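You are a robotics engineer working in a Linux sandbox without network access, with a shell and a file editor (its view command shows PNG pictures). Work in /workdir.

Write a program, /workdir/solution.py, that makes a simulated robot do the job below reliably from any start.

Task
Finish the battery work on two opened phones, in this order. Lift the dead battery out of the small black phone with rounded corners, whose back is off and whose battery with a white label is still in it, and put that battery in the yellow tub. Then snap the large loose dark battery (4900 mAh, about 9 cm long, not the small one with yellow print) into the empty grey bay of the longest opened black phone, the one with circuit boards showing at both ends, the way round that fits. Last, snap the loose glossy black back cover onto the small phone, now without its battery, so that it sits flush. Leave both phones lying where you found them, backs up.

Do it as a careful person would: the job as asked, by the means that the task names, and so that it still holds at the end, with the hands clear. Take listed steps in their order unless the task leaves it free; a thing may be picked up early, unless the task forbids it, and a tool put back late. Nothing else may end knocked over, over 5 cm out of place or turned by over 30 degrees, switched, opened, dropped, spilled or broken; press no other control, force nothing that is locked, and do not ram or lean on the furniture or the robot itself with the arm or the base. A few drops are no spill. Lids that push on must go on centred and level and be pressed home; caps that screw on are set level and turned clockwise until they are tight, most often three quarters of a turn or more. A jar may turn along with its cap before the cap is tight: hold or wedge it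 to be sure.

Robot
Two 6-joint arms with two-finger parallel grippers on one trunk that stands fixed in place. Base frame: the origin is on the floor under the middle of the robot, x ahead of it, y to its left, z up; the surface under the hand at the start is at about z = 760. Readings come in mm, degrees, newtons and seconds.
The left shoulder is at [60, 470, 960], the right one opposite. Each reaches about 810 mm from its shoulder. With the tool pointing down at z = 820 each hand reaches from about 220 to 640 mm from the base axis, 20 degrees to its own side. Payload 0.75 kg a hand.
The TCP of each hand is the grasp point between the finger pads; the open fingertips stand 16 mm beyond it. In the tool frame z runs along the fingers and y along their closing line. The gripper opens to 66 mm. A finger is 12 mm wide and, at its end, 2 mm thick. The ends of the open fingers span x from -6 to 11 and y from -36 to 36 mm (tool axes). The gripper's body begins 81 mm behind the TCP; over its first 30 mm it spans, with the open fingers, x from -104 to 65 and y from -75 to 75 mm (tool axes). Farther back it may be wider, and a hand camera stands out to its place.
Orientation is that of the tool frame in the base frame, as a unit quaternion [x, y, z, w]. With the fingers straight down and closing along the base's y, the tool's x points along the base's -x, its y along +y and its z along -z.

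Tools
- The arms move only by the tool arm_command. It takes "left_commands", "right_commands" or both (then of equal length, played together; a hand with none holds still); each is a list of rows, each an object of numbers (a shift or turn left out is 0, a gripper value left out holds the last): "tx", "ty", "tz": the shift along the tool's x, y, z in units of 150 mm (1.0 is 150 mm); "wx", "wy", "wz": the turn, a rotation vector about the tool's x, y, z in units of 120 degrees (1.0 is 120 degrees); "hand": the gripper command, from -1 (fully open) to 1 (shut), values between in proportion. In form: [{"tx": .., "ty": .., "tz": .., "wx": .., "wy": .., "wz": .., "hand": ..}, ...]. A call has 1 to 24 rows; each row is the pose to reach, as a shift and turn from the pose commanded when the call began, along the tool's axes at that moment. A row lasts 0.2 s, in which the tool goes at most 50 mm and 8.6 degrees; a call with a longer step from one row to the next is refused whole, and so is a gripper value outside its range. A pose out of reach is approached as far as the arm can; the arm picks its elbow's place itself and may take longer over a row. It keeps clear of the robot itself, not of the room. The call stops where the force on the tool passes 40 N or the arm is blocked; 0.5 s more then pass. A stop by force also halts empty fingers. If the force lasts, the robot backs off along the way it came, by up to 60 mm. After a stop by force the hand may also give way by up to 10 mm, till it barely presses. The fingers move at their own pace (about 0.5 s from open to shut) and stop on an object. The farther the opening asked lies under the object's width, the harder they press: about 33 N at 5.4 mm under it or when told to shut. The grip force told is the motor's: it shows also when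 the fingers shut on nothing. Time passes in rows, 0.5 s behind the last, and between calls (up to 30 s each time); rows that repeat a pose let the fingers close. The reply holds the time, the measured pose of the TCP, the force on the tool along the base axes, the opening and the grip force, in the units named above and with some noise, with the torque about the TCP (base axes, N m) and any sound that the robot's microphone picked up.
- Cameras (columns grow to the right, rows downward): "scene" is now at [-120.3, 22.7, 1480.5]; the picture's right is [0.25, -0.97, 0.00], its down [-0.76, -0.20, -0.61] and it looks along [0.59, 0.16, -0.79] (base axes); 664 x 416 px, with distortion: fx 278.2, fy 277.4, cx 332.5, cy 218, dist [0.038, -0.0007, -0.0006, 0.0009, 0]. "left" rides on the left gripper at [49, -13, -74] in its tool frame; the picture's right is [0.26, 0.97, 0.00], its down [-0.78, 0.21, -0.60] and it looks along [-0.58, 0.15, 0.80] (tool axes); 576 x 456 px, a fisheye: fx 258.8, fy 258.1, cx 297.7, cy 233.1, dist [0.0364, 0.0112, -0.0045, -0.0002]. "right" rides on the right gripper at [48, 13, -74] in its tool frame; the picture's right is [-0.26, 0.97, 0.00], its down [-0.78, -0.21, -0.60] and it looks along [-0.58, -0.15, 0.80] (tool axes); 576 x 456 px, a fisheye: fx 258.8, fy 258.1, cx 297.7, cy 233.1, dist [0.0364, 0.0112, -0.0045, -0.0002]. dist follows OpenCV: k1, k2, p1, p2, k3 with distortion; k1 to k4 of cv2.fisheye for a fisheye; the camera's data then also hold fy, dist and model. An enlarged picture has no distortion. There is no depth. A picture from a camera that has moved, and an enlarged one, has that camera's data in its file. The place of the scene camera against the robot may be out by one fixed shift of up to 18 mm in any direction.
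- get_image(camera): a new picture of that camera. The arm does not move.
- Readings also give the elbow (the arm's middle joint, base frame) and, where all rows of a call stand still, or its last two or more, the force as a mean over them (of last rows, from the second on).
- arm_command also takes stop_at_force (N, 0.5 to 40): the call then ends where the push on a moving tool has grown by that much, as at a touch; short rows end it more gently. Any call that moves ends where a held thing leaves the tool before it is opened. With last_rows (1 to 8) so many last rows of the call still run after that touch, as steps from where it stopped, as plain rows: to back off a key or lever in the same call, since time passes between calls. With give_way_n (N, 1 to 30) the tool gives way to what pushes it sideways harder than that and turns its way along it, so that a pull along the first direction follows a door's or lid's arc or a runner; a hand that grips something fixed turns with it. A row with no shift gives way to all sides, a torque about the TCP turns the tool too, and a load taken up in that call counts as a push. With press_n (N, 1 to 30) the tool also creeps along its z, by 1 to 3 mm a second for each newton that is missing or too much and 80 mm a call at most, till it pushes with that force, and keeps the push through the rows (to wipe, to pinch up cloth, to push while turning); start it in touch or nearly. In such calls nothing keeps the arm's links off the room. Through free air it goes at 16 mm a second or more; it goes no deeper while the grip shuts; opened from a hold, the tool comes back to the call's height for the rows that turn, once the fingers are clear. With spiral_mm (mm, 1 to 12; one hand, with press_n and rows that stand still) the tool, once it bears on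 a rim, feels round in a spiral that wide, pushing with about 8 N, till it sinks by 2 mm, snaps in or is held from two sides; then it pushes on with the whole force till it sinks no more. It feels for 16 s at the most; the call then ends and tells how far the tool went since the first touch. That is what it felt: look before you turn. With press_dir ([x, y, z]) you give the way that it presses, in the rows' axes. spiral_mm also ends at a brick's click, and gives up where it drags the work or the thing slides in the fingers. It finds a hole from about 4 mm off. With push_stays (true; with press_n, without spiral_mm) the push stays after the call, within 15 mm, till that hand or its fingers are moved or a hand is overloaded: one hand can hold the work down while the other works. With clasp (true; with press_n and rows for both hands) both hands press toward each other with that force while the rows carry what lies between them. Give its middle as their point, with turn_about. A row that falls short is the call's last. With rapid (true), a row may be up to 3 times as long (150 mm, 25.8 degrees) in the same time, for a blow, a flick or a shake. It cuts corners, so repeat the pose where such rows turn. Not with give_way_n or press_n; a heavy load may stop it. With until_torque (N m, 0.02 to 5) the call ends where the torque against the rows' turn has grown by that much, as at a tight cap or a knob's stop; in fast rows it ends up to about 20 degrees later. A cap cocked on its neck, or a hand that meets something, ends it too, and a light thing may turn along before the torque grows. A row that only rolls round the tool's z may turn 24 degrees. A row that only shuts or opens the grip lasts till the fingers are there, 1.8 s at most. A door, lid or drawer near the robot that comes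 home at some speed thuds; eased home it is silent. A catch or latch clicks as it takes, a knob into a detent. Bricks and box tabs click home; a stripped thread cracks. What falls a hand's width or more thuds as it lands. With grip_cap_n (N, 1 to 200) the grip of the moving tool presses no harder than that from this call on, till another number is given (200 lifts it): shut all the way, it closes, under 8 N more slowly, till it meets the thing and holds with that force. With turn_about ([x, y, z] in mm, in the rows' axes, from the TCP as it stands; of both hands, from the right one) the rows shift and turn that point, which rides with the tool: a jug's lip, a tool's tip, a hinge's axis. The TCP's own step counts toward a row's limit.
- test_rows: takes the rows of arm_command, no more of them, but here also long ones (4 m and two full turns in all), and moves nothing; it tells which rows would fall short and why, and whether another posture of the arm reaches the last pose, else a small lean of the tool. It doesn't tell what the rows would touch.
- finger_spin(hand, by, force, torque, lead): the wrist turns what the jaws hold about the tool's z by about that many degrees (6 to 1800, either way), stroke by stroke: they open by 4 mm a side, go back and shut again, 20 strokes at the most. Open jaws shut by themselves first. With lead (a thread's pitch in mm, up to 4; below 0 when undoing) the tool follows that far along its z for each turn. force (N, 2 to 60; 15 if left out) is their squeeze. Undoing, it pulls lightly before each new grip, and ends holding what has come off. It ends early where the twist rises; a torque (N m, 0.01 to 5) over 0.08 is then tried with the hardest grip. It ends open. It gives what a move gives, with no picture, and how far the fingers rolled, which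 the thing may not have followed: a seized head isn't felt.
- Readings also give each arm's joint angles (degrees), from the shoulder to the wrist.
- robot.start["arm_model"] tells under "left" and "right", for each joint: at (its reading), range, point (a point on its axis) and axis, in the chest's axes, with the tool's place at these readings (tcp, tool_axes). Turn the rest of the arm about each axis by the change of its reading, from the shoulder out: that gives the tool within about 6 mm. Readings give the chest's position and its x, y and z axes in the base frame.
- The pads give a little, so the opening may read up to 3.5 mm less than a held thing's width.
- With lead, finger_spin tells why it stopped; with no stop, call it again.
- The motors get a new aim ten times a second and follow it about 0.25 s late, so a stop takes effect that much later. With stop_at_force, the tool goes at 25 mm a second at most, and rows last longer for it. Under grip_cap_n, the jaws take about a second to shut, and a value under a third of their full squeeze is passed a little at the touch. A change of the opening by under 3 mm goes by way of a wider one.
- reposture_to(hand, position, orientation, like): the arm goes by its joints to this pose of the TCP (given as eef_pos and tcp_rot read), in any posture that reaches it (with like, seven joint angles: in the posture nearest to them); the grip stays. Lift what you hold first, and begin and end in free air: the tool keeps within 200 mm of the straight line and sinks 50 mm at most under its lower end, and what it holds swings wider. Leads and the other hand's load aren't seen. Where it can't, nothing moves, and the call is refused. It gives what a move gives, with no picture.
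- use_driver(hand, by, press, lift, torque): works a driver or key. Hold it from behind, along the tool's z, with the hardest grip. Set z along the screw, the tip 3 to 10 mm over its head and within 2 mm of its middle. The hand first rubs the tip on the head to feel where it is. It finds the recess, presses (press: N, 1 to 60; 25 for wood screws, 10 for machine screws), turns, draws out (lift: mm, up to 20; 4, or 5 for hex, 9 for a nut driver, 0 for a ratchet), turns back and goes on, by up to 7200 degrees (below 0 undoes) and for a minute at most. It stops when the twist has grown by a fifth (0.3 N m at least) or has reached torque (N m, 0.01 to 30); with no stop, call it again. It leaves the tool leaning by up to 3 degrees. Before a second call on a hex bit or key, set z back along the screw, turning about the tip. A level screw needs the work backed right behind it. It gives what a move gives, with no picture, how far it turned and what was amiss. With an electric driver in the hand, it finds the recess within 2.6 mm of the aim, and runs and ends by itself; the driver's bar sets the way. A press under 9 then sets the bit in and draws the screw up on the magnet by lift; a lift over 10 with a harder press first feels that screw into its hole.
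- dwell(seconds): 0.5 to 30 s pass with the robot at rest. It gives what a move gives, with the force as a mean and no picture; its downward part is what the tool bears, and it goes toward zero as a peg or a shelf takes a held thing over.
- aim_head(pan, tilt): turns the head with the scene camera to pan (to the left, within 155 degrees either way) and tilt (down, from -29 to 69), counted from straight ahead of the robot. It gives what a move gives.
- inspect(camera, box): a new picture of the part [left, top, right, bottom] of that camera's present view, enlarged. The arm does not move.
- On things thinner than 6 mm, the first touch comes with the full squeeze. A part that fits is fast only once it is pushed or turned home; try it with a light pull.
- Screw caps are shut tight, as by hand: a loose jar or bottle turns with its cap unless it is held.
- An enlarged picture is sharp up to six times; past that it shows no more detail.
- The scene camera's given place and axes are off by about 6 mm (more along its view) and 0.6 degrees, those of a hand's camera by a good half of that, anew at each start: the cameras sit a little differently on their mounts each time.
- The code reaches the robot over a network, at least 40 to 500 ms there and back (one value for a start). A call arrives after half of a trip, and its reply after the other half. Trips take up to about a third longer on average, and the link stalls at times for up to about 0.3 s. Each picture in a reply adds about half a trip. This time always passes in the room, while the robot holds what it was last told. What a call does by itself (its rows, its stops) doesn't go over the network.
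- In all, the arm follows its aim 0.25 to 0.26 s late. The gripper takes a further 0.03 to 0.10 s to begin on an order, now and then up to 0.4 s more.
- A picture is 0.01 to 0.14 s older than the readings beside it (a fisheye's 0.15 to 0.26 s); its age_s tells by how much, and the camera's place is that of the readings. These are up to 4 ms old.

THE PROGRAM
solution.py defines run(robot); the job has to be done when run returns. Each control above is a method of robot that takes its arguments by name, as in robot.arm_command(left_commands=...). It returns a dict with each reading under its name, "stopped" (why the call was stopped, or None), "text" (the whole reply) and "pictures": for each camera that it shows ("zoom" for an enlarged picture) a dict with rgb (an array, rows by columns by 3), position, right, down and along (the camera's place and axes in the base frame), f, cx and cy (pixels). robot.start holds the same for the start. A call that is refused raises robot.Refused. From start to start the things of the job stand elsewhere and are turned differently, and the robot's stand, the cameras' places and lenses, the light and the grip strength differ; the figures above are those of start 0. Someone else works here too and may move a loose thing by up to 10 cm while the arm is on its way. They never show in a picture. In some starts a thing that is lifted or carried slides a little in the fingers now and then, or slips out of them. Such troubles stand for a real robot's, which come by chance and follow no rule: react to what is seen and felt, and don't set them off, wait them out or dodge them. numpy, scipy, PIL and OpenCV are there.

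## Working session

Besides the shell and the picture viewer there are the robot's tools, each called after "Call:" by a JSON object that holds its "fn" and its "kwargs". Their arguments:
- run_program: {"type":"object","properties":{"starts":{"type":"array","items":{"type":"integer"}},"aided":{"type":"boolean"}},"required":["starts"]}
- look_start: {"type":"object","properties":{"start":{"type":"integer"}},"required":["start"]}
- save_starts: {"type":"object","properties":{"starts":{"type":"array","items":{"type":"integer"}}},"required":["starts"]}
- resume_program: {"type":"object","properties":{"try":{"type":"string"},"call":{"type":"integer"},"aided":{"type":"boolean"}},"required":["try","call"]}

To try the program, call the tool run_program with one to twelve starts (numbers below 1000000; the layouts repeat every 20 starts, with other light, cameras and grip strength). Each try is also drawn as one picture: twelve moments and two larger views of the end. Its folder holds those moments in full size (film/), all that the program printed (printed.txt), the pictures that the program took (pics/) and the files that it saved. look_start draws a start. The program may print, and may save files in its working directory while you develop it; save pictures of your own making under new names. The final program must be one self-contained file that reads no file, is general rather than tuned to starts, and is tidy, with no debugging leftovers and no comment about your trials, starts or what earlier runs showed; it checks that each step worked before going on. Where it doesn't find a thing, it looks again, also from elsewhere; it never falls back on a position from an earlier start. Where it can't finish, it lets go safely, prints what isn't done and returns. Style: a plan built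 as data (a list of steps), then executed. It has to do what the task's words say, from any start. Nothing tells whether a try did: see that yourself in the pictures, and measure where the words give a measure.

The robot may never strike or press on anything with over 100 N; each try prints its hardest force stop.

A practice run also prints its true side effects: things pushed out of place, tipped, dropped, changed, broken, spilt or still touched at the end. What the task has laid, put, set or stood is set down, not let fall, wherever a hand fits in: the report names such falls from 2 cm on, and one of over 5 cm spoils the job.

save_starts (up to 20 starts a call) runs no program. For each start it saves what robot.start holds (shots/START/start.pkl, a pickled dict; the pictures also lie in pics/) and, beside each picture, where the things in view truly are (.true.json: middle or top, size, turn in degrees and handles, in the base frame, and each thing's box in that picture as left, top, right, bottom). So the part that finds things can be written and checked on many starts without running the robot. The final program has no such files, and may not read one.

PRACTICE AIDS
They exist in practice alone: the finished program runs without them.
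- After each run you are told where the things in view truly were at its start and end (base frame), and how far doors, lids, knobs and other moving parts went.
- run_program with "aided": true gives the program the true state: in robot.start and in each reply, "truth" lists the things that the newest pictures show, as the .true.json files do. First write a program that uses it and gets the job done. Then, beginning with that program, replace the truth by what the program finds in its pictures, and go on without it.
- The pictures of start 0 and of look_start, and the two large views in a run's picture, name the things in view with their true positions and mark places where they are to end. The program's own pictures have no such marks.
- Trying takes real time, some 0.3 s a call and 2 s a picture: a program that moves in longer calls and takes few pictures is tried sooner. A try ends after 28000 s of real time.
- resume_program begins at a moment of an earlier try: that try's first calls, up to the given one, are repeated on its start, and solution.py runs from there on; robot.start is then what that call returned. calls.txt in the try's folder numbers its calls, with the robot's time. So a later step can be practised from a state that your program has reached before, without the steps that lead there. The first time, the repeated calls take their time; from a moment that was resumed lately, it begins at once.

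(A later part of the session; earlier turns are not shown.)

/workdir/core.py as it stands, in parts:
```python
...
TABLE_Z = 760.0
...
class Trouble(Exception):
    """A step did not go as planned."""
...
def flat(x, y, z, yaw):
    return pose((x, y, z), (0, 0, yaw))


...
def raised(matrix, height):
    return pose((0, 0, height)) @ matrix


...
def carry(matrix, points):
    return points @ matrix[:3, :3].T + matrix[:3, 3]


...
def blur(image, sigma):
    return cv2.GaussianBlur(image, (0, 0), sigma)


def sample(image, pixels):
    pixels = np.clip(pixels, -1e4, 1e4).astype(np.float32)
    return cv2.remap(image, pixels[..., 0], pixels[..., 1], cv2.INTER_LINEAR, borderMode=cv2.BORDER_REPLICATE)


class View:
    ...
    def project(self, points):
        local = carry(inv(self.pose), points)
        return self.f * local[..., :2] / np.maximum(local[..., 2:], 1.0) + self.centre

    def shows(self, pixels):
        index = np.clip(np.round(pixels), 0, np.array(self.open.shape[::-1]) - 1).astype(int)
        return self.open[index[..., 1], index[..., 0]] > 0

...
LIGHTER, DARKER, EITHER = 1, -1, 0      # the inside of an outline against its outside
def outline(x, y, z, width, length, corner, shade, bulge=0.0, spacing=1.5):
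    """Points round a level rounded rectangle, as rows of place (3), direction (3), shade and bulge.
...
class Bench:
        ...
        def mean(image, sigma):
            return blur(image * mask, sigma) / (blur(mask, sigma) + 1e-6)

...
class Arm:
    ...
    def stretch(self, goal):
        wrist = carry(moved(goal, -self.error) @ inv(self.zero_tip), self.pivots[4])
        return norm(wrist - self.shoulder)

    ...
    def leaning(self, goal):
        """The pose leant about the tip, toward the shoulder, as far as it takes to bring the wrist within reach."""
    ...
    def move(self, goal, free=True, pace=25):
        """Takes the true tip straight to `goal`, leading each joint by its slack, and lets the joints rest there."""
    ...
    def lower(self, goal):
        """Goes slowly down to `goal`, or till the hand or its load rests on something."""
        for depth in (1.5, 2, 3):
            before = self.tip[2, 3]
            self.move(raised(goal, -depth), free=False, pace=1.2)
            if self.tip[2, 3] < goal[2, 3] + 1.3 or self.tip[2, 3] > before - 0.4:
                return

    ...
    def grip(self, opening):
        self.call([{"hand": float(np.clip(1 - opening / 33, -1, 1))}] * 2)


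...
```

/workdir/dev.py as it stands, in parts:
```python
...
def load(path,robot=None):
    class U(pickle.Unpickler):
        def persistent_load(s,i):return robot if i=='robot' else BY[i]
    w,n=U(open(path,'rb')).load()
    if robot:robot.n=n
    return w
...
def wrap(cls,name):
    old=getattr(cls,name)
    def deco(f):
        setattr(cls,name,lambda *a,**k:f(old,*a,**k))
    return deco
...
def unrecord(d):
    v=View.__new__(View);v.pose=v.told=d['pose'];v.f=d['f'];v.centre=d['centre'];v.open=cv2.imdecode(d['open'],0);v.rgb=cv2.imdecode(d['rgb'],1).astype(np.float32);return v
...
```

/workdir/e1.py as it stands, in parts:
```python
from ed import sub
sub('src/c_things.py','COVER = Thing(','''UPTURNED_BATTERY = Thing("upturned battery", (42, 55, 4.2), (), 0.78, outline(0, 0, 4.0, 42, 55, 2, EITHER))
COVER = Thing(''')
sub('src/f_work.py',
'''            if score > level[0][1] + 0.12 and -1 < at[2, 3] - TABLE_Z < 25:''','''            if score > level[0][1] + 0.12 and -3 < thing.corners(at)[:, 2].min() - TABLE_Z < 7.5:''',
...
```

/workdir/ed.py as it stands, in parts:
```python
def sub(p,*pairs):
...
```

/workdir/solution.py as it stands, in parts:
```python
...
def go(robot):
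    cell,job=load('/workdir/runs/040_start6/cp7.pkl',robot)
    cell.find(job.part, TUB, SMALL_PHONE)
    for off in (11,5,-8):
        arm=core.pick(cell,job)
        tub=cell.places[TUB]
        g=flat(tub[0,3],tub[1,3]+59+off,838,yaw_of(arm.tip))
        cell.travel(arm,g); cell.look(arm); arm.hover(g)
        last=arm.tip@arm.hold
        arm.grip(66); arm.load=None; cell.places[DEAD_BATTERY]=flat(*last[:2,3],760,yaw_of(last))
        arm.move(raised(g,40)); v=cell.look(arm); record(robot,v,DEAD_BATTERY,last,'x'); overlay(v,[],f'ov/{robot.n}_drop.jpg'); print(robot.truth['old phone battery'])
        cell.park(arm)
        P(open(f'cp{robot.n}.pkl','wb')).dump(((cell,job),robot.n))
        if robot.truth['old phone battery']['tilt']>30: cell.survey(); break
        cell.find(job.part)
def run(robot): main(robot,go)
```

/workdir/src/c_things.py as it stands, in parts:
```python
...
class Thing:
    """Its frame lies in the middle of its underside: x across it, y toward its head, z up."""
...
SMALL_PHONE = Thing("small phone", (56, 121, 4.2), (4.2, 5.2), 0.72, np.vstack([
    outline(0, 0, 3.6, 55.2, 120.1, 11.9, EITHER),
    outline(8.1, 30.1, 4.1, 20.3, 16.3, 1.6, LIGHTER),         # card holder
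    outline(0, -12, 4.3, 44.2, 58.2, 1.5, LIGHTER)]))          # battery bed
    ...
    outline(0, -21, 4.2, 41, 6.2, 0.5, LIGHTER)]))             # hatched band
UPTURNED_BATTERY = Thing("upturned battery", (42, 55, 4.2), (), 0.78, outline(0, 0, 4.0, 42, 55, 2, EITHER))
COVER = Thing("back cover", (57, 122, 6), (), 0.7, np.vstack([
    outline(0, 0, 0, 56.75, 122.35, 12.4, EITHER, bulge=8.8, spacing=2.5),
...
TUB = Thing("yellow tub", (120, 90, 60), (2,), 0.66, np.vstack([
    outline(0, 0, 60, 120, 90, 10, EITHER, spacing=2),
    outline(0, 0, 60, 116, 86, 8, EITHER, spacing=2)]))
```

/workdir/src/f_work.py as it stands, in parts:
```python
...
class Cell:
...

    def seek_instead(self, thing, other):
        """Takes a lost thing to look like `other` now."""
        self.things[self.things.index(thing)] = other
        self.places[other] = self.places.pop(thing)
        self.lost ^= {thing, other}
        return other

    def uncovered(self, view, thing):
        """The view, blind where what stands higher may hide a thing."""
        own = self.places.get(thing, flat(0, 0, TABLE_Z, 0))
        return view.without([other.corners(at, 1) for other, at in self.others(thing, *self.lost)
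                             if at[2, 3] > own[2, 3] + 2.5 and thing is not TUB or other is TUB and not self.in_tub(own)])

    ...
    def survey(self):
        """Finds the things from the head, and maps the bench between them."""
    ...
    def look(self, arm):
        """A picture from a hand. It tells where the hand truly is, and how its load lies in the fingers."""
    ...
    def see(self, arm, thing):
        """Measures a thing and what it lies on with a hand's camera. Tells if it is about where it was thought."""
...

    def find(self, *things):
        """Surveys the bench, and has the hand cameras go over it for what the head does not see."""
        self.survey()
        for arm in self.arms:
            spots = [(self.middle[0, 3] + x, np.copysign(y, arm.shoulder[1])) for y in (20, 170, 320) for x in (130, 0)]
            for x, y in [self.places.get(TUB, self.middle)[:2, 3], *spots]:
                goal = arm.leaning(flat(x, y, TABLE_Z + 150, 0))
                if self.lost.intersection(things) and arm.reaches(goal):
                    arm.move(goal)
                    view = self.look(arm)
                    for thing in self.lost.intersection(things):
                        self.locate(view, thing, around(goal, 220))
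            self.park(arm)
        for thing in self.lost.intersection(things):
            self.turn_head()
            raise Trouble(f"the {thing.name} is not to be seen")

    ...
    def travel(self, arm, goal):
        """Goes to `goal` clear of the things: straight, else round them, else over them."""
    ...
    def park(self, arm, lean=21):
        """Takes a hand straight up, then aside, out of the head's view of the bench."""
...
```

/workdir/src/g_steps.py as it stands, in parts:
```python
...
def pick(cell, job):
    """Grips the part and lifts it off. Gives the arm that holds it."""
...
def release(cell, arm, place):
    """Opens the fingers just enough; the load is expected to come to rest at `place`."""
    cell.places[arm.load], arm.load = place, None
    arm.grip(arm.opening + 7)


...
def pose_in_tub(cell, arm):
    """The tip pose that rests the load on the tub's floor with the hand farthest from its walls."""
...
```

```bash
cd /workdir; cat src/g_steps.py; cat dev_solution.py; cat dev.py; cat rep.py; cat snaps.py
```

```text
# ---------------------------------------------------------------- handling

CARRY = 24          # how high things are carried over what they lay on or go onto


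def grasps(thing, height):
    """The ways to grip a thing across its sides, as tip poses in its frame, each with its width and awkwardness."""
    for yaw, pitch, share in product((90, -90, 0, 180), range(-30, 31, 10), (0, -0.15, 0.15, -0.3, 0.3)):
        width, length = thing.size[:2] if yaw % 180 else thing.size[1::-1]
        if width < 63:
            at = flat(0, 0, 0, yaw) @ pose((share * length, 0, height + abs(pitch) / 12), (0, pitch, 0))
            yield at, width, abs(pitch) + 30 * abs(share) + width - thing.size[0]


def choose_grasp(cell, arms, job):
    """The hand, grasp and width that leave most room where the part lies and where it goes."""
    place, options = cell.places[job.part], []
    under = [thing for thing, at in cell.others(job.part) if at[2, 3] + thing.size[2] < place[2, 3] + 3.5]
    overhangs = any(base.size[0] < job.part.size[0] for base in cell.under(job.part, place))
    for grasp, width, cost in grasps(job.part, 2.5 if overhangs else 0):
        points, start = hand_points(min(width + 11, 66)), place @ grasp
        cost += 5 * max(7 - cell.clearance(carry(start, points), job.part, *under), 0) + abs(yaw_of(start)) / 90
        for arm in arms:
            end = job.seat(cell) @ grasp
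            if job.base is TUB:
                end, crowding = arm.leaning(pose(end[:3, 3], turn_of(start))), 0
            else:
                crowding = 5 * max(7 - cell.clearance(carry(end, points), job.part, job.base), 0)
            beyond = arm.stretch(end) > arm.REACH
            options.append((cost + crowding + 500 * beyond + arm.stretch(start) / 100, arm, grasp, width, end))
    for _, arm, grasp, width, end in sorted(options, key=lambda option: option[0]):
        if arm.reaches(place @ grasp) and (arm.stretch(end) > arm.REACH or arm.reaches(end)):
            return arm, grasp, width, arm.stretch(end) <= arm.REACH
    raise Trouble(f"the {job.part.name} is out of reach")


def pick(cell, job):
    """Grips the part and lifts it off. Gives the arm that holds it."""
    part, arms = job.part, cell.arms
    for height in (105, 26, 26, 26):
        arm, grasp, width, all_the_way = choose_grasp(cell, arms, job)
        arms = [arm]
        if abs(arm.opening - min(width + 11, 66)) > 1:
            arm.grip(width + 11)
        cell.travel(arm, arm.leaning(raised(cell.places[part] @ grasp, height)))
        if cell.see(arm, part) and height < 100:
            break
    for allowed in (1.6, 1.6, 2, 2.5):
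        arm.hover(raised(cell.places[part] @ grasp, part.size[2] + 5))
        arm.lower(cell.places[part] @ grasp)
        if not cell.see(arm, part):
            raise Trouble(f"the {part.name} has moved")
        if gap(arm.tip, cell.places[part] @ grasp)[2] < allowed:
            break
    else:
        raise Trouble(f"the fingers do not get down beside the {part.name}")
    arm.grip(0)
    if not -4 < arm.opening - width < 2:
        arm.grip(width + 11)
        raise Trouble(f"the fingers did not close on the {part.name}")
    hold = inv(arm.tip) @ cell.places[part]
    arm.load, arm.hold = part, pose((hold[0, 3], 0, hold[2, 3]), turn_of(inv(grasp)))
    if part is DEAD_BATTERY and cell.link.catch != "pop":
        lever_out(cell, arm)
    else:
        arm.move(raised(arm.tip, CARRY))
    if not all_the_way:
        set_down(cell, arm, cell.middle)
        raise Trouble(f"the {part.name} is laid down for the other hand")
    return arm


def lever_out(cell, arm):
    """Tips the gripped battery till the phone's head bears on the bench and the catch lets go, then lifts it."""
    start, bed = arm.tip, arm.tip @ arm.hold
    arm.move(bed @ pose((0, 0, 7), (-10, 0, 0)) @ inv(arm.hold), free=False)
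    arm.bear(7, until="pop")
    arm.move(raised(start, CARRY))
    if cell.link.catch != "pop" and not cell.locate(cell.look(arm), SMALL_PHONE):
        arm.hover(raised(start, 8))
        arm.lower(start)
        release(cell, arm, bed)
        raise Trouble("the small phone came up with its battery")


def release(cell, arm, place):
    """Opens the fingers just enough; the load is expected to come to rest at `place`."""
    cell.places[arm.load], arm.load = place, None
    arm.grip(arm.opening + 7)


def lowered(arm, goal, z):
    """The pose under `goal` at which the hand or its load first touches a floor at this height."""
    points = np.vstack([hand_points(arm.opening), arm.load.corners(arm.hold)])
    return raised(goal, z - carry(goal, points)[:, 2].min())


def set_down(cell, arm, near):
    """Lays a hand's load on the free part of the bench that is nearest to `near`."""
    yaw, bulk = yaw_of(arm.tip @ arm.hold), cell.bulk(arm)
    spots = [flat(near[0, 3] + x, near[1, 3] + y, TABLE_Z, yaw) for x, y in product(range(-160, 161, 20), repeat=2)
             if near[0, 3] + x > min(cell.middle[0, 3], near[0, 3]) - 25]

    def cost(spot):
        return norm(gap(spot, near)[:2]) + 20 * max(12 - cell.clearance(carry(spot @ inv(arm.hold), bulk), *cell.lost), 0)

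    for spot in sorted(spots, key=cost):
        goal = spot @ inv(arm.hold)
        if arm.reaches(goal, spare=3):
            cell.travel(arm, raised(goal, CARRY + 5))
            arm.move(lowered(arm, goal, TABLE_Z + 10))
            arm.lower(lowered(arm, goal, TABLE_Z))
            return release(cell, arm, spot)
    raise Trouble(f"there is no room to lay the {arm.load.name} down")


def clear_hands(cell):
    """Lays down what a hand still holds, notes where a load was lost, and parks both hands."""
    for arm in cell.arms:
        if arm.load:
            arm.grip(0)
            if arm.opening < 3:
                last = arm.tip @ arm.hold
                cell.places[arm.load], arm.load = flat(*last[:2, 3], TABLE_Z, yaw_of(last)), None
            else:
                set_down(cell, arm, cell.places[arm.load])
        cell.park(arm)


def pose_in_tub(cell, arm):
    """The tip pose that rests the load on the tub's floor with the hand farthest from its walls."""
    tub, options = cell.places[TUB], []
    bulk = np.vstack([hand_points(arm.opening + 7), arm.load.corners(arm.hold)])
    for yaw in range(0, 360, 15):
        centred = lowered(arm, arm.leaning(tub @ flat(0, 0, 80, yaw) @ inv(arm.hold)), TABLE_Z + 2)
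        if arm.reaches(centred):
            sweep = abs(arm.solve(centred, arm.angles)[5] - arm.angles[5])
            for x, y in product(range(-18, 19, 3), repeat=2):
                goal = pose((x, y, 0)) @ centred
                room = TUB.distance(tub, carry(goal, bulk), inside=True)
                options.append((goal, room - sweep / 50 - max(arm.stretch(raised(goal, 80)) - arm.REACH, 0) / 5))
    if not options:
        raise Trouble("the tub is out of reach")
    return best_of(options)[0]


def vantage(cell, arm, view, base, goal):
    """A pose near `goal` from which the hand's camera sees most of `base` past the load."""
    bulk, options = cell.bulk(arm), []
    for distance, angle in product((30, 50, 70), range(0, 360, 30)):
        spot = pose(carry(flat(0, 0, CARRY, angle), np.array([distance, 0, 0]))) @ goal
        share = view.posed(spot @ arm.mount).share(base.edges, cell.places[base])
        crowding = max(15 - cell.clearance(carry(spot, bulk), base), 0) + max(arm.stretch(spot) - arm.REACH, 0)
        options.append((spot, min(share, 0.6) - (distance + spot[0, 3]) / 1000 - crowding / 20))
    return next((spot for spot, _ in ranked(options) if arm.reaches(spot, spare=3)), raised(goal, CARRY))


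def lay_on_seat(cell, arm, job):
    """Brings the held part down on its seat, again if it lands off the middle, and lets go."""
    def goal():
        seat = job.seat(cell)
        return raised(seat, TABLE_Z + max(job.base.floors) - seat[2, 3]) @ inv(arm.hold)

    view = cell.look(arm)
    for _ in range(3):
        cell.travel(arm, vantage(cell, arm, view, job.base, goal()))
        if cell.see(arm, job.base):
            break
    cell.travel(arm, raised(goal(), 16))
    cell.locate(cell.look(arm), job.base)
    drift = np.zeros(3)
    for allowed in (1, 1.2, 1.5, 2, 3):
        arm.hover(pose((0, 0, 6) - drift) @ goal())
        arm.lower(pose(-drift) @ goal())
        cell.locate(cell.look(arm), job.base)
        miss = gap(arm.tip @ arm.hold, job.seat(cell))
        if cell.link.catch == "snap" or max(norm(miss[:2]), abs(miss[5])) < allowed:
            release(cell, arm, job.seat(cell))
            return arm.move(raised(arm.tip, 22))
        drift[:2] += 0.3 * miss[:2].clip(-2, 2)
    raise Trouble(f"the {job.part.name} does not come down on its seat")


def press_home(cell, arm, job):
    """Presses a part with the shut fingertips till it snaps, sliding it onto its seat first if it lies a little off."""
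    overshoot = 3 if job.offset[2] < job.base.size[2] else 0.5      # the walls of a bay stop the part
    for _ in range(5):
        cell.see(arm, job.part)
        miss = job.miss(cell)
        if cell.link.catch == "snap" or norm(miss[:2]) > 12 or abs(miss[5]) > 2.5:
            return
        top = pose(carry(cell.places[job.part], np.array([0, 0, job.part.size[2]])), turn_of(arm.tip))
        arm.grip(0)
        arm.move(raised(top, 8))
        if norm(miss[:2]) < 1.5 and miss[2] > -1.6:
            arm.lower(raised(top, 3))
            arm.bear(30, until="snap")
        else:
            arm.lower(top)
            arm.move(pose((*(miss[:2] + unit(miss[:2]) * overshoot), -4)) @ arm.tip, free=False)
        arm.move(raised(top, 26))
        arm.grip(66)


# ---------------------------------------------------------------- the steps

@dataclass
class Job:
    """A part and its seat in or on a base."""
    part: Thing
    base: Thing
    offset: tuple

    def seat(self, cell):
        return cell.places[self.base] @ pose(self.offset)

    def miss(self, cell):
        return gap(self.seat(cell), cell.places[self.part])


def get_ready(cell, _):
    cell.turn_head()
    for arm in cell.arms:
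        cell.calibrate_hand(arm)


def put_in_tub(cell, job):
    try:
        cell.find(job.part, TUB, SMALL_PHONE)
    except Trouble:
        if job.part in cell.lost and cell.link.catch == "pop":      # it may have fallen on its other side
            job.part = cell.seek_instead(job.part, UPTURNED_BATTERY if job.part is DEAD_BATTERY else DEAD_BATTERY)
        raise
    if cell.in_tub(cell.places[job.part]):
        above = flat(*cell.places[TUB][:2, 3], TABLE_Z + 110, 0)
        arm = min(cell.arms, key=lambda arm: arm.stretch(above))
        arm.move(arm.leaning(above))
    else:
        arm = pick(cell, job)
        for _ in range(3):
            cell.travel(arm, raised(pose_in_tub(cell, arm), 76))
            if cell.see(arm, TUB):
                break
        goal = pose_in_tub(cell, arm)
        for height in (70, 14):
            arm.move(raised(goal, height))
        arm.lower(goal)
        last = arm.tip @ arm.hold
        release(cell, arm, flat(*last[:2, 3], TABLE_Z + 2, yaw_of(last)))
        arm.move(raised(goal, 90))
    cell.see(arm, job.part)
    if not cell.in_tub(cell.places[job.part]):
        raise Trouble(f"the {job.part.name} is not in the tub")
    cell.things.remove(job.part)


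def snap_in(cell, job):
    cell.find(job.part, job.base)
    if cell.link.catch != "snap" and norm(job.miss(cell)) < 16:
        arm, grasp = choose_grasp(cell, cell.arms, job)[:2]
        arm.grip(66)
        cell.travel(arm, raised(cell.places[job.part] @ grasp, 105))
        cell.see(arm, job.part)
        cell.travel(arm, raised(cell.places[job.part] @ grasp, 28))
        press_home(cell, arm, job)
    if cell.link.catch != "snap":
        arm = pick(cell, job)
        lay_on_seat(cell, arm, job)
        press_home(cell, arm, job)
    heard, cell.link.catch = cell.link.catch, None
    if heard != "snap" or norm(job.miss(cell)) > 16:
        raise Trouble(f"the {job.part.name} did not snap in")
    cell.things.remove(job.part)


def make_plan():
    return [
        ("get both hands and their cameras ready", get_ready, None),
        ("lift the dead battery out and put it in the tub", put_in_tub, Job(DEAD_BATTERY, TUB, (0, 0, 2))),
        ("snap the large battery into the long phone", snap_in, Job(NEW_BATTERY, LONG_PHONE, (-2, -11, 3))),
        ("snap the back cover onto the small phone", snap_in, Job(COVER, SMALL_PHONE, (0, 0, 4.2))),
    ]


def succeeds(cell, action, *arguments):
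    try:
        action(cell, *arguments)
        return True
    except (Trouble, np.linalg.LinAlgError, cv2.error) as trouble:
        print(f"Trouble: {trouble}")
        return False


def run(robot):
    cell, plan = Cell(robot), make_plan()
    for number, (text, action, job) in enumerate(plan):
        for _ in range(ATTEMPTS):
            done = succeeds(cell, action, job)
            clear = any(succeeds(cell, clear_hands) for _ in range(4))
            if done or not clear:
                break
        if not done:
            print("Not done: " + "; ".join(step[0] for step in plan[number:]))
            return
        print(f"Done: {text}")
import sys; sys.path.insert(0,'/workdir')
import dev
def run(robot):
    dev.main(robot)
"""Development harness: logging proxy, checkpoints, overlays."""
import sys,pickle,os,time
import core
from core import *
np.set_printoptions(precision=2,suppress=True,linewidth=220)
NAMES={UPTURNED_BATTERY:'old phone battery',SMALL_PHONE:'black smartphone',DEAD_BATTERY:'old phone battery',TUB:'yellow dead cell tub',LONG_PHONE:'opened smartphone',NEW_BATTERY:'large phone battery',COVER:'black back cover'}
BY={t.name:t for t in NAMES}
class Proxy:
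    def __init__(s,robot,n=0):
        s._r=robot;s.start=robot.start;s.Refused=robot.Refused;s.n=n;s.truth={};s.views=[];s.t=0;s.last=None
    def __getattr__(s,k):
        f=getattr(s._r,k)
        def g(**kw):
            r=f(**kw);s.n+=1;s.t=r.get('time_s',s.t);s.last=r
            for t in r.get('truth') or []:s.truth[t['name']]=t
            if r.get('stopped'):print('   STOP',s.n,r['stopped'],{k:r[k] for k in r if k.endswith(('width','finger_force','contact_force'))})
            for l in r['text'].split('\n'):
                if any(w in l.lower() for w in('sound','click','thud','heard','snap')):print('   SOUND',s.n,l,repr(r.get('heard')))
            return r
        return g
    def tr(s,*things):
        for th in things:
            t=s.truth.get(NAMES[th]);t and print('   TRUE',th.name,t and {k:t[k] for k in t if k in('centre','yaw','tilt','foot_top_z')})
class P(pickle.Pickler):
    def persistent_id(s,o):
        if isinstance(o,Proxy):return 'robot'
        if isinstance(o,Thing):return o.name
def save(w,name):
    P(open(name+'.pkl','wb')).dump((w,w.robot.n));print('CHECKPOINT',name,'call',w.robot.n)
def load(path,robot=None):
    class U(pickle.Unpickler):
        def persistent_load(s,i):return robot if i=='robot' else BY[i]
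    w,n=U(open(path,'rb')).load()
    if robot:robot.n=n
    return w
def six(m):return np.r_[m[:3,3],Rotation.from_matrix(m[:3,:3]@flat(0,0,0,-yaw_of(m))[:3,:3]).as_rotvec(degrees=True)[:2],yaw_of(m)]
def overlay(view,items,name=None):
    im=(255*(view.rgb[:,:,::-1].clip(0,255)/255)**.8).astype(np.uint8).copy()
    cv2.drawContours(im,cv2.findContours(view.open,cv2.RETR_LIST,cv2.CHAIN_APPROX_SIMPLE)[0],-1,(255,120,0),1)
    for edges,at in items:
        p,_,miss,w,seen=match_edges(view,edges,at,3)
        for u,m,ww,s in zip(view.project(p),miss,w,seen):
            if s:cv2.circle(im,tuple(np.round(u*16).astype(int)),14,(0,255,0) if abs(m)<.9 and ww>.5 else(0,0,255),-1,cv2.LINE_AA,4)
    if name:cv2.imwrite(name,im)
    return im
Cell.robot=Arm.robot=property(lambda s:s.link.robot)
def begin(robot):
    sys.stdout=open('out.txt','w',1);os.makedirs('ov',exist_ok=True)
    return Proxy(robot)
def wrap(cls,name):
    old=getattr(cls,name)
    def deco(f):
        setattr(cls,name,lambda *a,**k:f(old,*a,**k))
    return deco
def F(arm):return arm.robot.last[arm.side+'_contact_force'] if arm.side+'_contact_force' in arm.robot.last else ''
@wrap(Arm,'move')
def _(old,s,goal,*a,**k):
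    old(s,goal,*a,**k);print(f'  {s.robot.n} t{s.robot.t} move',s.side,six(goal).round(1),'miss',gap(s.tip,goal).round(1),'F',F(s),'w',s.opening,k or '')
@wrap(Arm,'nudge')
def _(old,s,goal):
    old(s,goal);print(f'    {s.robot.n} nudge miss',gap(s.tip,goal).round(1),'F',F(s))
@wrap(Arm,'bear')
def _(old,s,f,**k):
    old(s,f,**k);print(f'  {s.robot.n} bear',f,six(s.tip),'F',F(s))
@wrap(Arm,'grip')
def _(old,s,f):
    old(s,f);print(f'  {s.robot.n} grip',s.side,f,s.opening)
@wrap(Bench,'align')
def _(old,s,v):
    r=old(s,v);Bench.area=r[1];return r
@wrap(Cell,'look')
def _(old,s,arm):
    e=arm.error.copy();t=time.process_time();v=old(s,arm)
    print(f'  {s.robot.n} look',arm.side,'tip',six(arm.tip).round(1),'derr',(arm.error-e).round(1),'area',Bench.area,'cpu %.1f'%(time.process_time()-t),'WEAK'*int(Bench.area<1500));return v
def record(r,view,thing,at,kind):
    if RECORD:r.views.append(dict(n=r.n,kind=kind,thing=thing.name,at=at,pose=view.pose,f=view.f,centre=view.centre,open=cv2.imencode('.png',view.open)[1],rgb=cv2.imencode('.png',view.rgb.clip(0,255).round().astype(np.uint8))[1]))
def unrecord(d):
    v=View.__new__(View);v.pose=v.told=d['pose'];v.f=d['f'];v.centre=d['centre'];v.open=cv2.imdecode(d['open'],0);v.rgb=cv2.imdecode(d['rgb'],1).astype(np.float32);return v
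RECORD=True
_mh=Cell.measure_hold
def mh(view,arm):
    at=arm.hold
    try:
        at=_mh(view,arm);return at
    finally:
        print('     hold',arm.load.name,six(at),'score %.2f'%agreement(view,arm.load.edges,at));overlay(view,[(arm.load.edges,at)],f'ov/{arm.robot.n:03d}_hold.jpg');record(arm.robot,view,arm.load,at,'hold')
Cell.measure_hold=staticmethod(mh)
@wrap(Cell,'resting')
def _(old,s,view,thing,g):
    r=old(s,view,thing,g);s.tried.append((view,*r));return r
@wrap(Cell,'locate')
def _(old,s,view,thing,*a,**k):
    s.tried=[];g=s.places.get(thing);t=time.process_time();ok=old(s,view,thing,*a,**k);scene=view.rgb.shape[1]>800
    if s.tried:
        v,at,sc=max(s.tried,key=lambda x:x[2])
        print('     locate','S' if scene else 'H',thing.name,'ok' if ok else 'NOT FOUND',six(at).round(1),'d','' if g is None else gap(at,g)[[0,1,2,5]].round(1),'scores',[round(float(x[2]),2) for x in s.tried],'seen %.2f'%match_edges(v,thing.edges,at,3)[4].mean(),'cpu %.1f'%(time.process_time()-t))
        if not scene:overlay(v,[(thing.edges,at)],f'ov/{s.robot.n:03d}_{thing.name.split()[0]}.jpg');record(s.robot,v,thing,at,'ok' if ok else 'no')
    s.tried=[];return ok
@wrap(Cell,'panorama')
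def _(old,s):
    Cell.pan=old(s);return Cell.pan
@wrap(Cell,'survey')
def _(old,s):
    try:old(s)
    finally:overlay(Cell.pan,[(t.edges,a) for t,a in s.places.items()],f'ov/{s.robot.n:03d}_pan.jpg');print('  head',s.head_error)
def step(name):
    @wrap(core,name)
    def _(old,cell,*a,**k):
        print('>>',name,'call',cell.robot.n)
        if name in('put_in_tub','snap_in','lay_on_seat'):P(open(f'cp{cell.robot.n}.pkl','wb')).dump(((cell,*a),cell.robot.n))
        try:return old(cell,*a,**k)
        finally:
            for x in a:
                if isinstance(x,Job):cell.robot.tr(x.part,x.base)
for n in('pick','lever_out','set_down','lay_on_seat','put_in_tub','snap_in'):step(n)
@wrap(core,'release')
def _(old,cell,arm,place):
    print('  release at',six(inv(place)@arm.tip@arm.hold));return old(cell,arm,place)
@wrap(core,'choose_grasp')
def _(old,*a):
    t=time.process_time();r=old(*a);print('  grasp',r[0].side,six(r[1]),r[2:],'cpu %.1f'%(time.process_time()-t));return r
def main(robot,f=core.run):
    Cell.tried=[]
    robot=begin(robot)
    try:f(robot)
    except BaseException:
        import traceback;traceback.print_exc(file=sys.stdout);raise
    finally:pickle.dump(robot.views,open('views.pkl','wb'));print('END calls',robot.n,'cpu',time.process_time())
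"""Short report of dev runs."""
import sys,re,glob
for n in sys.argv[1:]:
  for d in sorted(glob.glob(f'runs/{n}*_start*')):
    L=open(d+'/out.txt').read().splitlines();o=[]
    for l in L:
        l=re.sub(' +',' ',l.strip())
        if l.startswith(('Trouble','Not done','Traceback','END')) or 'Error' in l:o.append(l[:110])
        elif l.startswith('Done'):o.append('DONE')
        elif l.startswith('SOUND'):o.append(l.split()[1]+l.split()[-1])
        elif l.startswith('STOP'):o.append('STOP'+l.split()[1])
        elif l.startswith('>> set_down'):o.append('set_down')
        elif 'WEAK' in l:o.append('WEAK'+l.split()[0])
        elif l.startswith('grasp') and not re.search(r'\[ ?0\. 0\. 0\. 0\. 0\. -?90\.\]',l):o.append(l[:l.index(']')+1])
        elif l.startswith('locate'):
            sc=max(eval(re.search(r'scores (\[.*?\])',l)[1]));seen=float(re.search(r'seen (\S+)',l)[1]);nm=' '.join(l.split()[1:3])
            m=re.search(r' d \[(.*?)\]',l);dd=[float(x) for x in m[1].split()] if m else [0]
            if 'NOT FOUND' in l:
                if seen>.3:o.append(f'NF {nm} {sc}/{seen}')
            elif max(map(abs,dd))>4.7:o.append(f'MOVED {nm} {dd} {sc}')
            elif sc<.68 and seen>.4:o.append(f'low {nm} {sc}')
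        elif l.startswith('hold') and float(l.split()[-1])<.68:o.append('lowhold '+l.split()[1]+l.split()[-1])
    print(d[5:],' | '.join(o))
import glob,re,sys
for f in sorted(glob.glob('runs/*/out.txt')):
    if len(sys.argv)>1 and f[5:8]<sys.argv[1]:continue
    L=open(f).read().splitlines()
    for i,l in enumerate(L):
        if 'SOUND' in l and 'snap' in l:
            t=next((x for x in L[i:] if 'TRUE' in x),'')
            if 'dead' in t or 'old phone' in t:continue
            nxt=re.sub(' +',' ',L[i+1]); prev=re.sub(' +',' ',L[i-1])
            sh=lambda x:(re.sub(r'\[.*?\] miss','miss',x) if 'move' in x else x[:14]).replace("{'free': False}",'')
            print(f[5:-8],'|',sh(prev)[:60],'|',sh(nxt)[:90],'|',t.split()[1] if t else '',re.findall(r"'centre': \[.*?, .*?, (.*?)\]",t),re.findall(r"foot_top_z': (\[.*?\])",t))
```

```bash
cd /workdir; cat ed.py; cat build.sh; ls runs | tail -30; cat > t9.py <<'EOF'
import glob,sys,pickle
from dev import *
ims=[]
for d in sorted(glob.glob('runs/0[34]*_start*/views.pkl'))[-22:]:
    V=pickle.load(open(d,'rb'));tub=None
    for v in V:
        if v['thing']=='yellow tub' and v['kind']=='ok':
            tub=v['at'];view=unrecord(v)
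            x,y=np.mgrid[-54:55:2,-39:40:2]
            px=view.project(carry(tub,np.dstack([x,y,np.full(x.shape,60)])))
            s=view.shows(px);c=sample(blur(view.rgb,1.5),px)
            ratio=(c[...,2]+10)/(c[...,0]+10)
            r=ratio[s]
            print(d[5:-10],v['n'],'seen %.2f'%s.mean(),'pct',np.percentile(r,[10,50,80,90,95,98,99.5]).round(2),'area>.7',(r>.7).sum()*4,'dark',((r>.7)&(c[...,0][s]<.6*np.median(c[...,0][s]))).sum()*4)
EOF
python3 t9.py
```

```text
def sub(p,*pairs):
    s=open(p).read()
    for a,b in zip(pairs[::2],pairs[1::2]):
        if isinstance(a,tuple):
            assert s.count(a[0])==1,(a,s.count(a[0]))
            i=s.index(a[0]);j=s.index(a[1],i+1) if a[1] else len(s);s=s[:i]+b+s[j:];continue
        assert s.count(a)==1,(a,s.count(a))
        s=s.replace(a,b)
    open(p,'w').write(s)
cd /workdir; cat src/*.py > core.py
023_start9
024_start9
025_start9
026_start9
027_start9
028_start9
029_start9
030_start9
031_start9
032_start9
033_start9
034_start9
035_start9
036_start0
036_start1
036_start2
036_start3
036_start4
036_start5
037_start4
038_start4
039_start4
040_start10
040_start11
040_start14
040_start25
040_start6
040_start8
041_start8
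042_start6
036_start0 35 seen 0.29 pct [0.12 0.16 0.39 0.45 0.47 0.48 0.49] area>.7 0 dark 0
036_start0 41 seen 0.84 pct [0.15 0.25 0.45 0.88 0.94 0.98 0.99] area>.7 1008 dark 552
036_start1 34 seen 0.27 pct [0.14 0.19 0.38 0.4  0.41 0.42 0.44] area>.7 0 dark 0
036_start1 41 seen 0.86 pct [0.15 0.21 0.37 0.89 0.96 0.99 1.  ] area>.7 968 dark 448
036_start2 30 seen 0.33 pct [0.12 0.23 0.45 0.52 0.54 0.56 0.59] area>.7 0 dark 0
036_start2 36 seen 0.79 pct [0.16 0.29 0.51 0.93 0.98 1.02 1.03] area>.7 1028 dark 500
036_start3 32 seen 0.35 pct [0.17 0.26 0.41 0.47 0.5  0.53 0.57] area>.7 0 dark 0
036_start3 38 seen 0.84 pct [0.16 0.3  0.51 0.89 0.94 0.96 0.99] area>.7 1124 dark 376
036_start4 30 seen 0.36 pct [0.13 0.22 0.44 0.5  0.53 0.54 0.55] area>.7 0 dark 0
036_start4 36 seen 0.82 pct [0.15 0.3  0.5  0.89 0.96 1.   1.01] area>.7 968 dark 448
036_start5 202 seen 0.29 pct [0.13 0.16 0.18 0.31 0.53 0.55 0.56] area>.7 0 dark 0
036_start5 208 seen 0.83 pct [0.15 0.32 0.54 0.88 0.91 0.95 0.95] area>.7 1100 dark 548
040_start10 30 seen 0.37 pct [0.14 0.23 0.41 0.47 0.51 0.53 0.55] area>.7 0 dark 0
040_start10 36 seen 0.84 pct [0.17 0.24 0.43 0.95 1.04 1.07 1.08] area>.7 1024 dark 516
040_start11 28 seen 0.35 pct [0.13 0.21 0.42 0.48 0.52 0.54 0.55] area>.7 0 dark 0
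040_start14 27 seen 0.42 pct [0.13 0.22 0.49 0.59 0.65 0.69 0.72] area>.7 48 dark 0
040_start14 33 seen 0.87 pct [0.16 0.24 0.46 0.83 0.91 0.98 0.99] area>.7 1004 dark 432
040_start25 32 seen 0.43 pct [0.14 0.22 0.38 0.4  0.42 0.45 0.46] area>.7 0 dark 0
040_start25 38 seen 0.83 pct [0.15 0.22 0.4  0.88 0.96 1.   1.01] area>.7 960 dark 448
040_start6 29 seen 0.32 pct [0.13 0.19 0.37 0.43 0.46 0.48 0.49] area>.7 0 dark 0
040_start6 35 seen 0.82 pct [0.15 0.22 0.39 0.85 0.91 0.95 0.96] area>.7 1008 dark 596
040_start8 28 seen 0.35 pct [0.12 0.18 0.33 0.36 0.39 0.41 0.43] area>.7 0 dark 0
040_start8 43 seen 0.74 pct [0.15 0.24 0.41 0.79 0.86 0.89 0.9 ] area>.7 988 dark 520
```

```bash
cd /workdir; cat > e2.py <<'EOF'
from ed import sub
sub('src/c_things.py','UPTURNED_BATTERY = Thing("upturned battery", (42, 55, 4.2), (), 0.78, outline(0, 0, 4.0, 42, 55, 2, EITHER))\n','')
sub('src/f_work.py',
('    def seek_instead','    def uncovered'),'''    def forget(self, thing):
        self.things.remove(thing)
        self.places.pop(thing, None)

''',
'''    def find(self, *things):
        """Surveys the bench, and has the hand cameras go over it for what the head does not see."""
        self.survey()
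''','''    def tub_is_filled(self, arm):
        """Tells if the camera of a hand above the tub sees something dark and grey amid the yellow."""
        self.see(arm, TUB)
        view = self.look(arm)
        pixels = view.project(carry(self.places[TUB], np.mgrid[-54:55, -39:40, 60:61].T[0]))
        red, _, blue = sample(blur(view.rgb, 1.5), pixels)[view.shows(pixels)].T + 10
        return np.sum((blue > 0.7 * red) & (red < 0.6 * np.median(red))) > 120

    def find(self, *things):
        """Has the hand cameras go over the bench for those of the things that the head did not see."""
''',
'''            for x, y in [self.places.get(TUB, self.middle)[:2, 3], *spots]:
''','''            for x, y in spots:
''')
sub('src/g_steps.py',
('def put_in_tub','def snap_in'),'''def has_slipped_into_tub(cell):
    above = flat(*cell.places[TUB][:2, 3], TABLE_Z + 100, 0)
    arm = min(cell.arms, key=lambda arm: arm.stretch(above))
    arm.grip(66)
    arm.move(arm.leaning(above))
    filled = cell.tub_is_filled(arm)
    cell.park(arm)
    return filled


def put_in_tub(cell, job):
    cell.survey()
    cell.find(TUB)
    if cell.link.catch != "pop" or not has_slipped_into_tub(cell):
        cell.find(job.part, SMALL_PHONE)
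        arm = pick(cell, job)
        lay_in_tub(cell, arm)
        if not cell.tub_is_filled(arm):
            raise Trouble(f"the {job.part.name} is not in the tub")
    cell.forget(job.part)


''',
'''    cell.find(job.part, job.base)
''','''    cell.survey()
    cell.find(job.part, job.base)
''',
'''snap in")
    cell.things.remove(job.part)''','''snap in")
    cell.forget(job.part)''',
'def vantage(','''def lay_in_tub(cell, arm):
    for _ in range(3):
        cell.travel(arm, raised(pose_in_tub(cell, arm), 76))
        if cell.see(arm, TUB):
            break
    goal = pose_in_tub(cell, arm)
    for height in (70, 14):
        arm.move(raised(goal, height))
    arm.lower(goal)
    release(cell, arm, arm.tip @ arm.hold)
    arm.move(raised(goal, 90))


def vantage(''')
sub('dev.py',"UPTURNED_BATTERY:'old phone battery',","",
"@wrap(Cell,'panorama')","""@wrap(Cell,'tub_is_filled')
def _(old,s,arm):
    r=old(s,arm);print('  tub filled',r);return r
@wrap(Cell,'panorama')""")
EOF
python3 e2.py && sh build.sh && python3 -c "
import dev,numpy as np
print(np.mgrid[-54:55, -39:40, 60:61].T[0].shape)" && cp dev_solution.py solution.py
```

```text
(79, 109, 3)
```

Call:
{"fn": "run_program", "kwargs": {"starts": [11,1,12,13,15,16], "aided": true}}

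```text
start 11: the program ran to its end; ended at 235 s after 129 calls; force stops 0; side effects: none; picture: runs/043_start11/film.png
truly, at the start (base frame, mm): black smartphone middle [410.0, 100.0, 762.0], turned -90.0 degrees; old phone battery middle [398.0, 100.0, 766.0], turned -90.0 degrees; yellow dead cell tub middle [370.0, -40.0, 790.0], turned -90.0 degrees; opened smartphone middle [405.0, -259.0, 764.0], turned -38.0 degrees; black back cover middle [270.0, 120.0, 763.0], turned 0.0 degrees; large phone battery middle [260.0, -200.0, 762.0], turned 0.0 degrees; steel screw tray middle [525.0, 170.0, 766.0], turned -86.0 degrees
truly, at the end (base frame, mm): black smartphone middle [410.0, 100.0, 762.0], turned -90.0 degrees; old phone battery middle [369.0, -52.0, 764.0], turned -87.0 degrees; yellow dead cell tub middle [370.0, -40.0, 790.0], turned -90.0 degrees; opened smartphone middle [405.0, -259.0, 764.0], turned -38.0 degrees; large phone battery middle [397.0, -266.0, 765.0], turned -39.0 degrees; red socket switch middle [550.0, 353.0, 798.0], turned to -12.0 degrees (shut -12.0, open 12.0); main circuit board middle [591.0, -418.0, 761.0], turned -91.0 degrees; black back cover middle [410.0, 100.0, 768.0], turned -91.0 degrees; steel screw tray middle [525.0, 170.0, 766.0], turned -86.0 degrees; white phone frame middle [577.0, -269.0, 764.0], turned -63.0 degrees; toothbrush middle [630.0, -450.0, 768.0], turned 86.0 degrees; charging port board middle [659.0, -467.0, 761.0], turned -112.0 degrees
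truly, parts that move: red socket switch turns from -12 (shut) to 12 (open) degrees: -12 at the start, -12 to -12 on the way, -12 at the end; side power key slides from 0 (shut) to 0 (open) mm: -0 at the start, -0 to -0 on the way, -0 at the end

start 1: the program ran to its end; ended at 324 s after 166 calls; force stops 0; side effects: none; picture: runs/043_start1/film.png
truly, at the start (base frame, mm): black smartphone middle [410.0, 100.0, 762.0], turned -90.0 degrees; old phone battery middle [398.0, 100.0, 766.0], turned -90.0 degrees; yellow dead cell tub middle [370.0, -40.0, 790.0], turned -90.0 degrees; opened smartphone middle [387.0, -238.0, 764.0], turned 114.0 degrees; black back cover middle [270.0, 120.0, 763.0], turned 0.0 degrees; large phone battery middle [260.0, -200.0, 762.0], turned 0.0 degrees; steel screw tray middle [525.0, 170.0, 766.0], turned -86.0 degrees; white phone frame middle [577.0, -270.0, 764.0], turned -63.0 degrees; white tablet middle [639.0, -75.0, 773.0], turned -95.0 degrees; black tablet middle [652.0, -85.0, 764.0], turned -93.0 degrees; red socket switch middle [550.0, 353.0, 798.0], turned to -12.0 degrees (shut -12.0, open 12.0); main circuit board middle [590.0, -419.0, 761.0], turned -91.0 degrees; toothbrush middle [630.0, -450.0, 768.0], turned 86.0 degrees
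truly, at the end (base frame, mm): black smartphone middle [410.0, 99.0, 762.0], turned -90.0 degrees; old phone battery middle [366.0, -50.0, 764.0], turned -89.0 degrees; yellow dead cell tub middle [370.0, -40.0, 790.0], turned -90.0 degrees; opened smartphone middle [387.0, -238.0, 764.0], turned 114.0 degrees; large phone battery middle [398.0, -235.0, 765.0], turned 114.0 degrees; red socket switch middle [550.0, 353.0, 798.0], turned to -12.0 degrees (shut -12.0, open 12.0); main circuit board middle [590.0, -419.0, 761.0], turned -91.0 degrees; white phone frame middle [577.0, -270.0, 764.0], turned -63.0 degrees; steel screw tray middle [525.0, 170.0, 766.0], turned -86.0 degrees; black back cover middle [411.0, 98.0, 768.0], turned -90.0 degrees; toothbrush middle [630.0, -450.0, 768.0], turned 86.0 degrees; charging port board middle [659.0, -467.0, 761.0], turned -112.0 degrees
truly, parts that move: red socket switch turns from -12 (shut) to 12 (open) degrees: -12 at the start, -12 to -12 on the way, -12 at the end

start 12: the program ran to its end; ended at 221 s after 126 calls; force stops 0; side effects: none; picture: runs/043_start12/film.png
truly, at the start (base frame, mm): black smartphone middle [460.0, 150.0, 762.0], turned -90.0 degrees; old phone battery middle [448.0, 150.0, 766.0], turned -90.0 degrees; yellow dead cell tub middle [420.0, 10.0, 790.0], turned -90.0 degrees; opened smartphone middle [418.0, -202.0, 764.0], turned -176.0 degrees; black back cover middle [320.0, 170.0, 763.0], turned 0.0 degrees; large phone battery middle [310.0, -150.0, 762.0], turned 0.0 degrees; steel screw tray middle [575.0, 220.0, 766.0], turned -86.0 degrees; red socket switch middle [600.0, 403.0, 798.0], turned to -12.0 degrees (shut -12.0, open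 12.0); white phone frame middle [627.0, -220.0, 764.0], turned -63.0 degrees; white tablet middle [689.0, -25.0, 773.0], turned -95.0 degrees
truly, at the end (base frame, mm): black smartphone middle [458.0, 149.0, 762.0], turned -90.0 degrees; old phone battery middle [413.0, 5.0, 764.0], turned -90.0 degrees; yellow dead cell tub middle [419.0, 8.0, 790.0], turned -90.0 degrees; opened smartphone middle [418.0, -202.0, 764.0], turned -176.0 degrees; large phone battery middle [419.0, -191.0, 765.0], turned -176.0 degrees; red socket switch middle [600.0, 403.0, 798.0], turned to -12.0 degrees (shut -12.0, open 12.0); black back cover middle [458.0, 149.0, 767.0], turned -90.0 degrees; steel screw tray middle [575.0, 220.0, 766.0], turned -86.0 degrees; main circuit board middle [640.0, -369.0, 761.0], turned -91.0 degrees
truly, parts that move: red socket switch turns from -12 (shut) to 12 (open) degrees: -12 at the start, -12 to -12 on the way, -12 at the end

start 13: the program ran to its end; ended at 284 s after 154 calls; force stops 0; side effects: none; picture: runs/043_start13/film.png
truly, at the start (base frame, mm): black smartphone middle [410.0, 100.0, 762.0], turned -90.0 degrees; old phone battery middle [398.0, 100.0, 766.0], turned -90.0 degrees; yellow dead cell tub middle [370.0, -40.0, 790.0], turned -90.0 degrees; opened smartphone middle [380.0, -291.0, 764.0], turned -75.0 degrees; black back cover middle [270.0, 120.0, 763.0], turned 0.0 degrees; steel screw tray middle [525.0, 170.0, 766.0], turned -86.0 degrees; large phone battery middle [260.0, -200.0, 762.0], turned 0.0 degrees; red socket switch middle [550.0, 353.0, 798.0], turned to -12.0 degrees (shut -12.0, open 12.0); white tablet middle [639.0, -74.0, 773.0], turned -95.0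 degrees; black tablet middle [652.0, -84.0, 764.0], turned -93.0 degrees
truly, at the end (base frame, mm): black smartphone middle [410.0, 99.0, 762.0], turned -90.0 degrees; old phone battery middle [367.0, -50.0, 764.0], turned -90.0 degrees; yellow dead cell tub middle [370.0, -40.0, 790.0], turned -90.0 degrees; opened smartphone middle [380.0, -291.0, 764.0], turned -75.0 degrees; large phone battery middle [369.0, -292.0, 765.0], turned -75.0 degrees; red socket switch middle [550.0, 353.0, 798.0], turned to -12.0 degrees (shut -12.0, open 12.0); main circuit board middle [591.0, -418.0, 761.0], turned -91.0 degrees; white phone frame middle [577.0, -269.0, 764.0], turned -63.0 degrees; toothbrush middle [630.0, -450.0, 768.0], turned 86.0 degrees; steel screw tray middle [525.0, 170.0, 766.0], turned -86.0 degrees; black back cover middle [410.0, 99.0, 767.0], turned -91.0 degrees
truly, parts that move: red socket switch turns from -12 (shut) to 12 (open) degrees: -12 at the start, -12 to -12 on the way, -12 at the end

start 15: the program ran to its end; ended at 239 s after 133 calls; force stops 0; side effects: none; picture: runs/043_start15/film.png
truly, at the start (base frame, mm): black smartphone middle [410.0, 100.0, 762.0], turned -90.0 degrees; old phone battery middle [398.0, 100.0, 766.0], turned -90.0 degrees; yellow dead cell tub middle [370.0, -40.0, 790.0], turned -90.0 degrees; opened smartphone middle [391.0, -267.0, 764.0], turned 66.0 degrees; black back cover middle [270.0, 120.0, 763.0], turned 0.0 degrees; large phone battery middle [260.0, -200.0, 762.0], turned 0.0 degrees; steel screw tray middle [525.0, 170.0, 766.0], turned -86.0 degrees; red socket switch middle [550.0, 353.0, 798.0], turned to -12.0 degrees (shut -12.0, open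 12.0); white phone frame middle [577.0, -269.0, 764.0], turned -63.0 degrees; white tablet middle [639.0, -74.0, 773.0], turned -95.0 degrees
truly, at the end (base frame, mm): black smartphone middle [408.0, 97.0, 762.0], turned -90.0 degrees; old phone battery middle [366.0, -49.0, 764.0], turned -89.0 degrees; yellow dead cell tub middle [370.0, -40.0, 790.0], turned -90.0 degrees; opened smartphone middle [392.0, -267.0, 764.0], turned 66.0 degrees; large phone battery middle [401.0, -273.0, 765.0], turned 66.0 degrees; red socket switch middle [550.0, 353.0, 798.0], turned to -12.0 degrees (shut -12.0, open 12.0); main circuit board middle [591.0, -418.0, 761.0], turned -91.0 degrees; white phone frame middle [577.0, -269.0, 764.0], turned -63.0 degrees; steel screw tray middle [525.0, 170.0, 766.0], turned -86.0 degrees; black back cover middle [408.0, 97.0, 768.0], turned -90.0 degrees; toothbrush middle [630.0, -450.0, 768.0], turned 86.0 degrees
truly, parts that move: red socket switch turns from -12 (shut) to 12 (open) degrees: -12 at the start, -12 to -12 on the way, -12 at the end

start 16: the program ran to its end; ended at 248 s after 149 calls; force stops 0; side effects: none; picture: runs/043_start16/film.png
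truly, at the start (base frame, mm): black smartphone middle [410.0, 100.0, 762.0], turned -90.0 degrees; old phone battery middle [398.0, 100.0, 766.0], turned -90.0 degrees; yellow dead cell tub middle [370.0, -40.0, 790.0], turned -90.0 degrees; opened smartphone middle [412.0, -230.0, 764.0], turned 155.0 degrees; black back cover middle [270.0, 120.0, 763.0], turned 0.0 degrees; large phone battery middle [260.0, -200.0, 762.0], turned 0.0 degrees; steel screw tray middle [525.0, 170.0, 766.0], turned -86.0 degrees; white phone frame middle [577.0, -269.0, 764.0], turned -63.0 degrees; red socket switch middle [550.0, 353.0, 798.0], turned to -12.0 degrees (shut -12.0, open 12.0); white tablet middle [639.0, -74.0, 773.0], turned -95.0 degrees; black tablet middle [652.0, -84.0, 764.0], turned -93.0 degrees; main circuit board middle [591.0, -418.0, 761.0], turned -91.0 degrees; toothbrush middle [630.0, -450.0, 768.0], turned 86.0 degrees
truly, at the end (base frame, mm): black smartphone middle [410.0, 102.0, 762.0], turned -90.0 degrees; old phone battery middle [367.0, -48.0, 764.0], turned -90.0 degrees; yellow dead cell tub middle [370.0, -39.0, 790.0], turned -90.0 degrees; opened smartphone middle [411.0, -229.0, 764.0], turned 155.0 degrees; large phone battery middle [417.0, -220.0, 765.0], turned 155.0 degrees; red socket switch middle [550.0, 353.0, 798.0], turned to -12.0 degrees (shut -12.0, open 12.0); main circuit board middle [591.0, -418.0, 761.0], turned -91.0 degrees; white phone frame middle [577.0, -269.0, 764.0], turned -63.0 degrees; toothbrush middle [630.0, -450.0, 768.0], turned 86.0 degrees; steel screw tray middle [525.0, 170.0, 766.0], turned -86.0 degrees; black back cover middle [410.0, 102.0, 767.0], turned -90.0 degrees; charging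 port board middle [659.0, -467.0, 761.0], turned -112.0 degrees
truly, parts that move: red socket switch turns from -12 (shut) to 12 (open) degrees: -12 at the start, -12 to -12 on the way, -12 at the end; side power key slides from 0 (shut) to 0 (open) mm: -0 at the start, -0 to -0 on the way, -0 at the end
```

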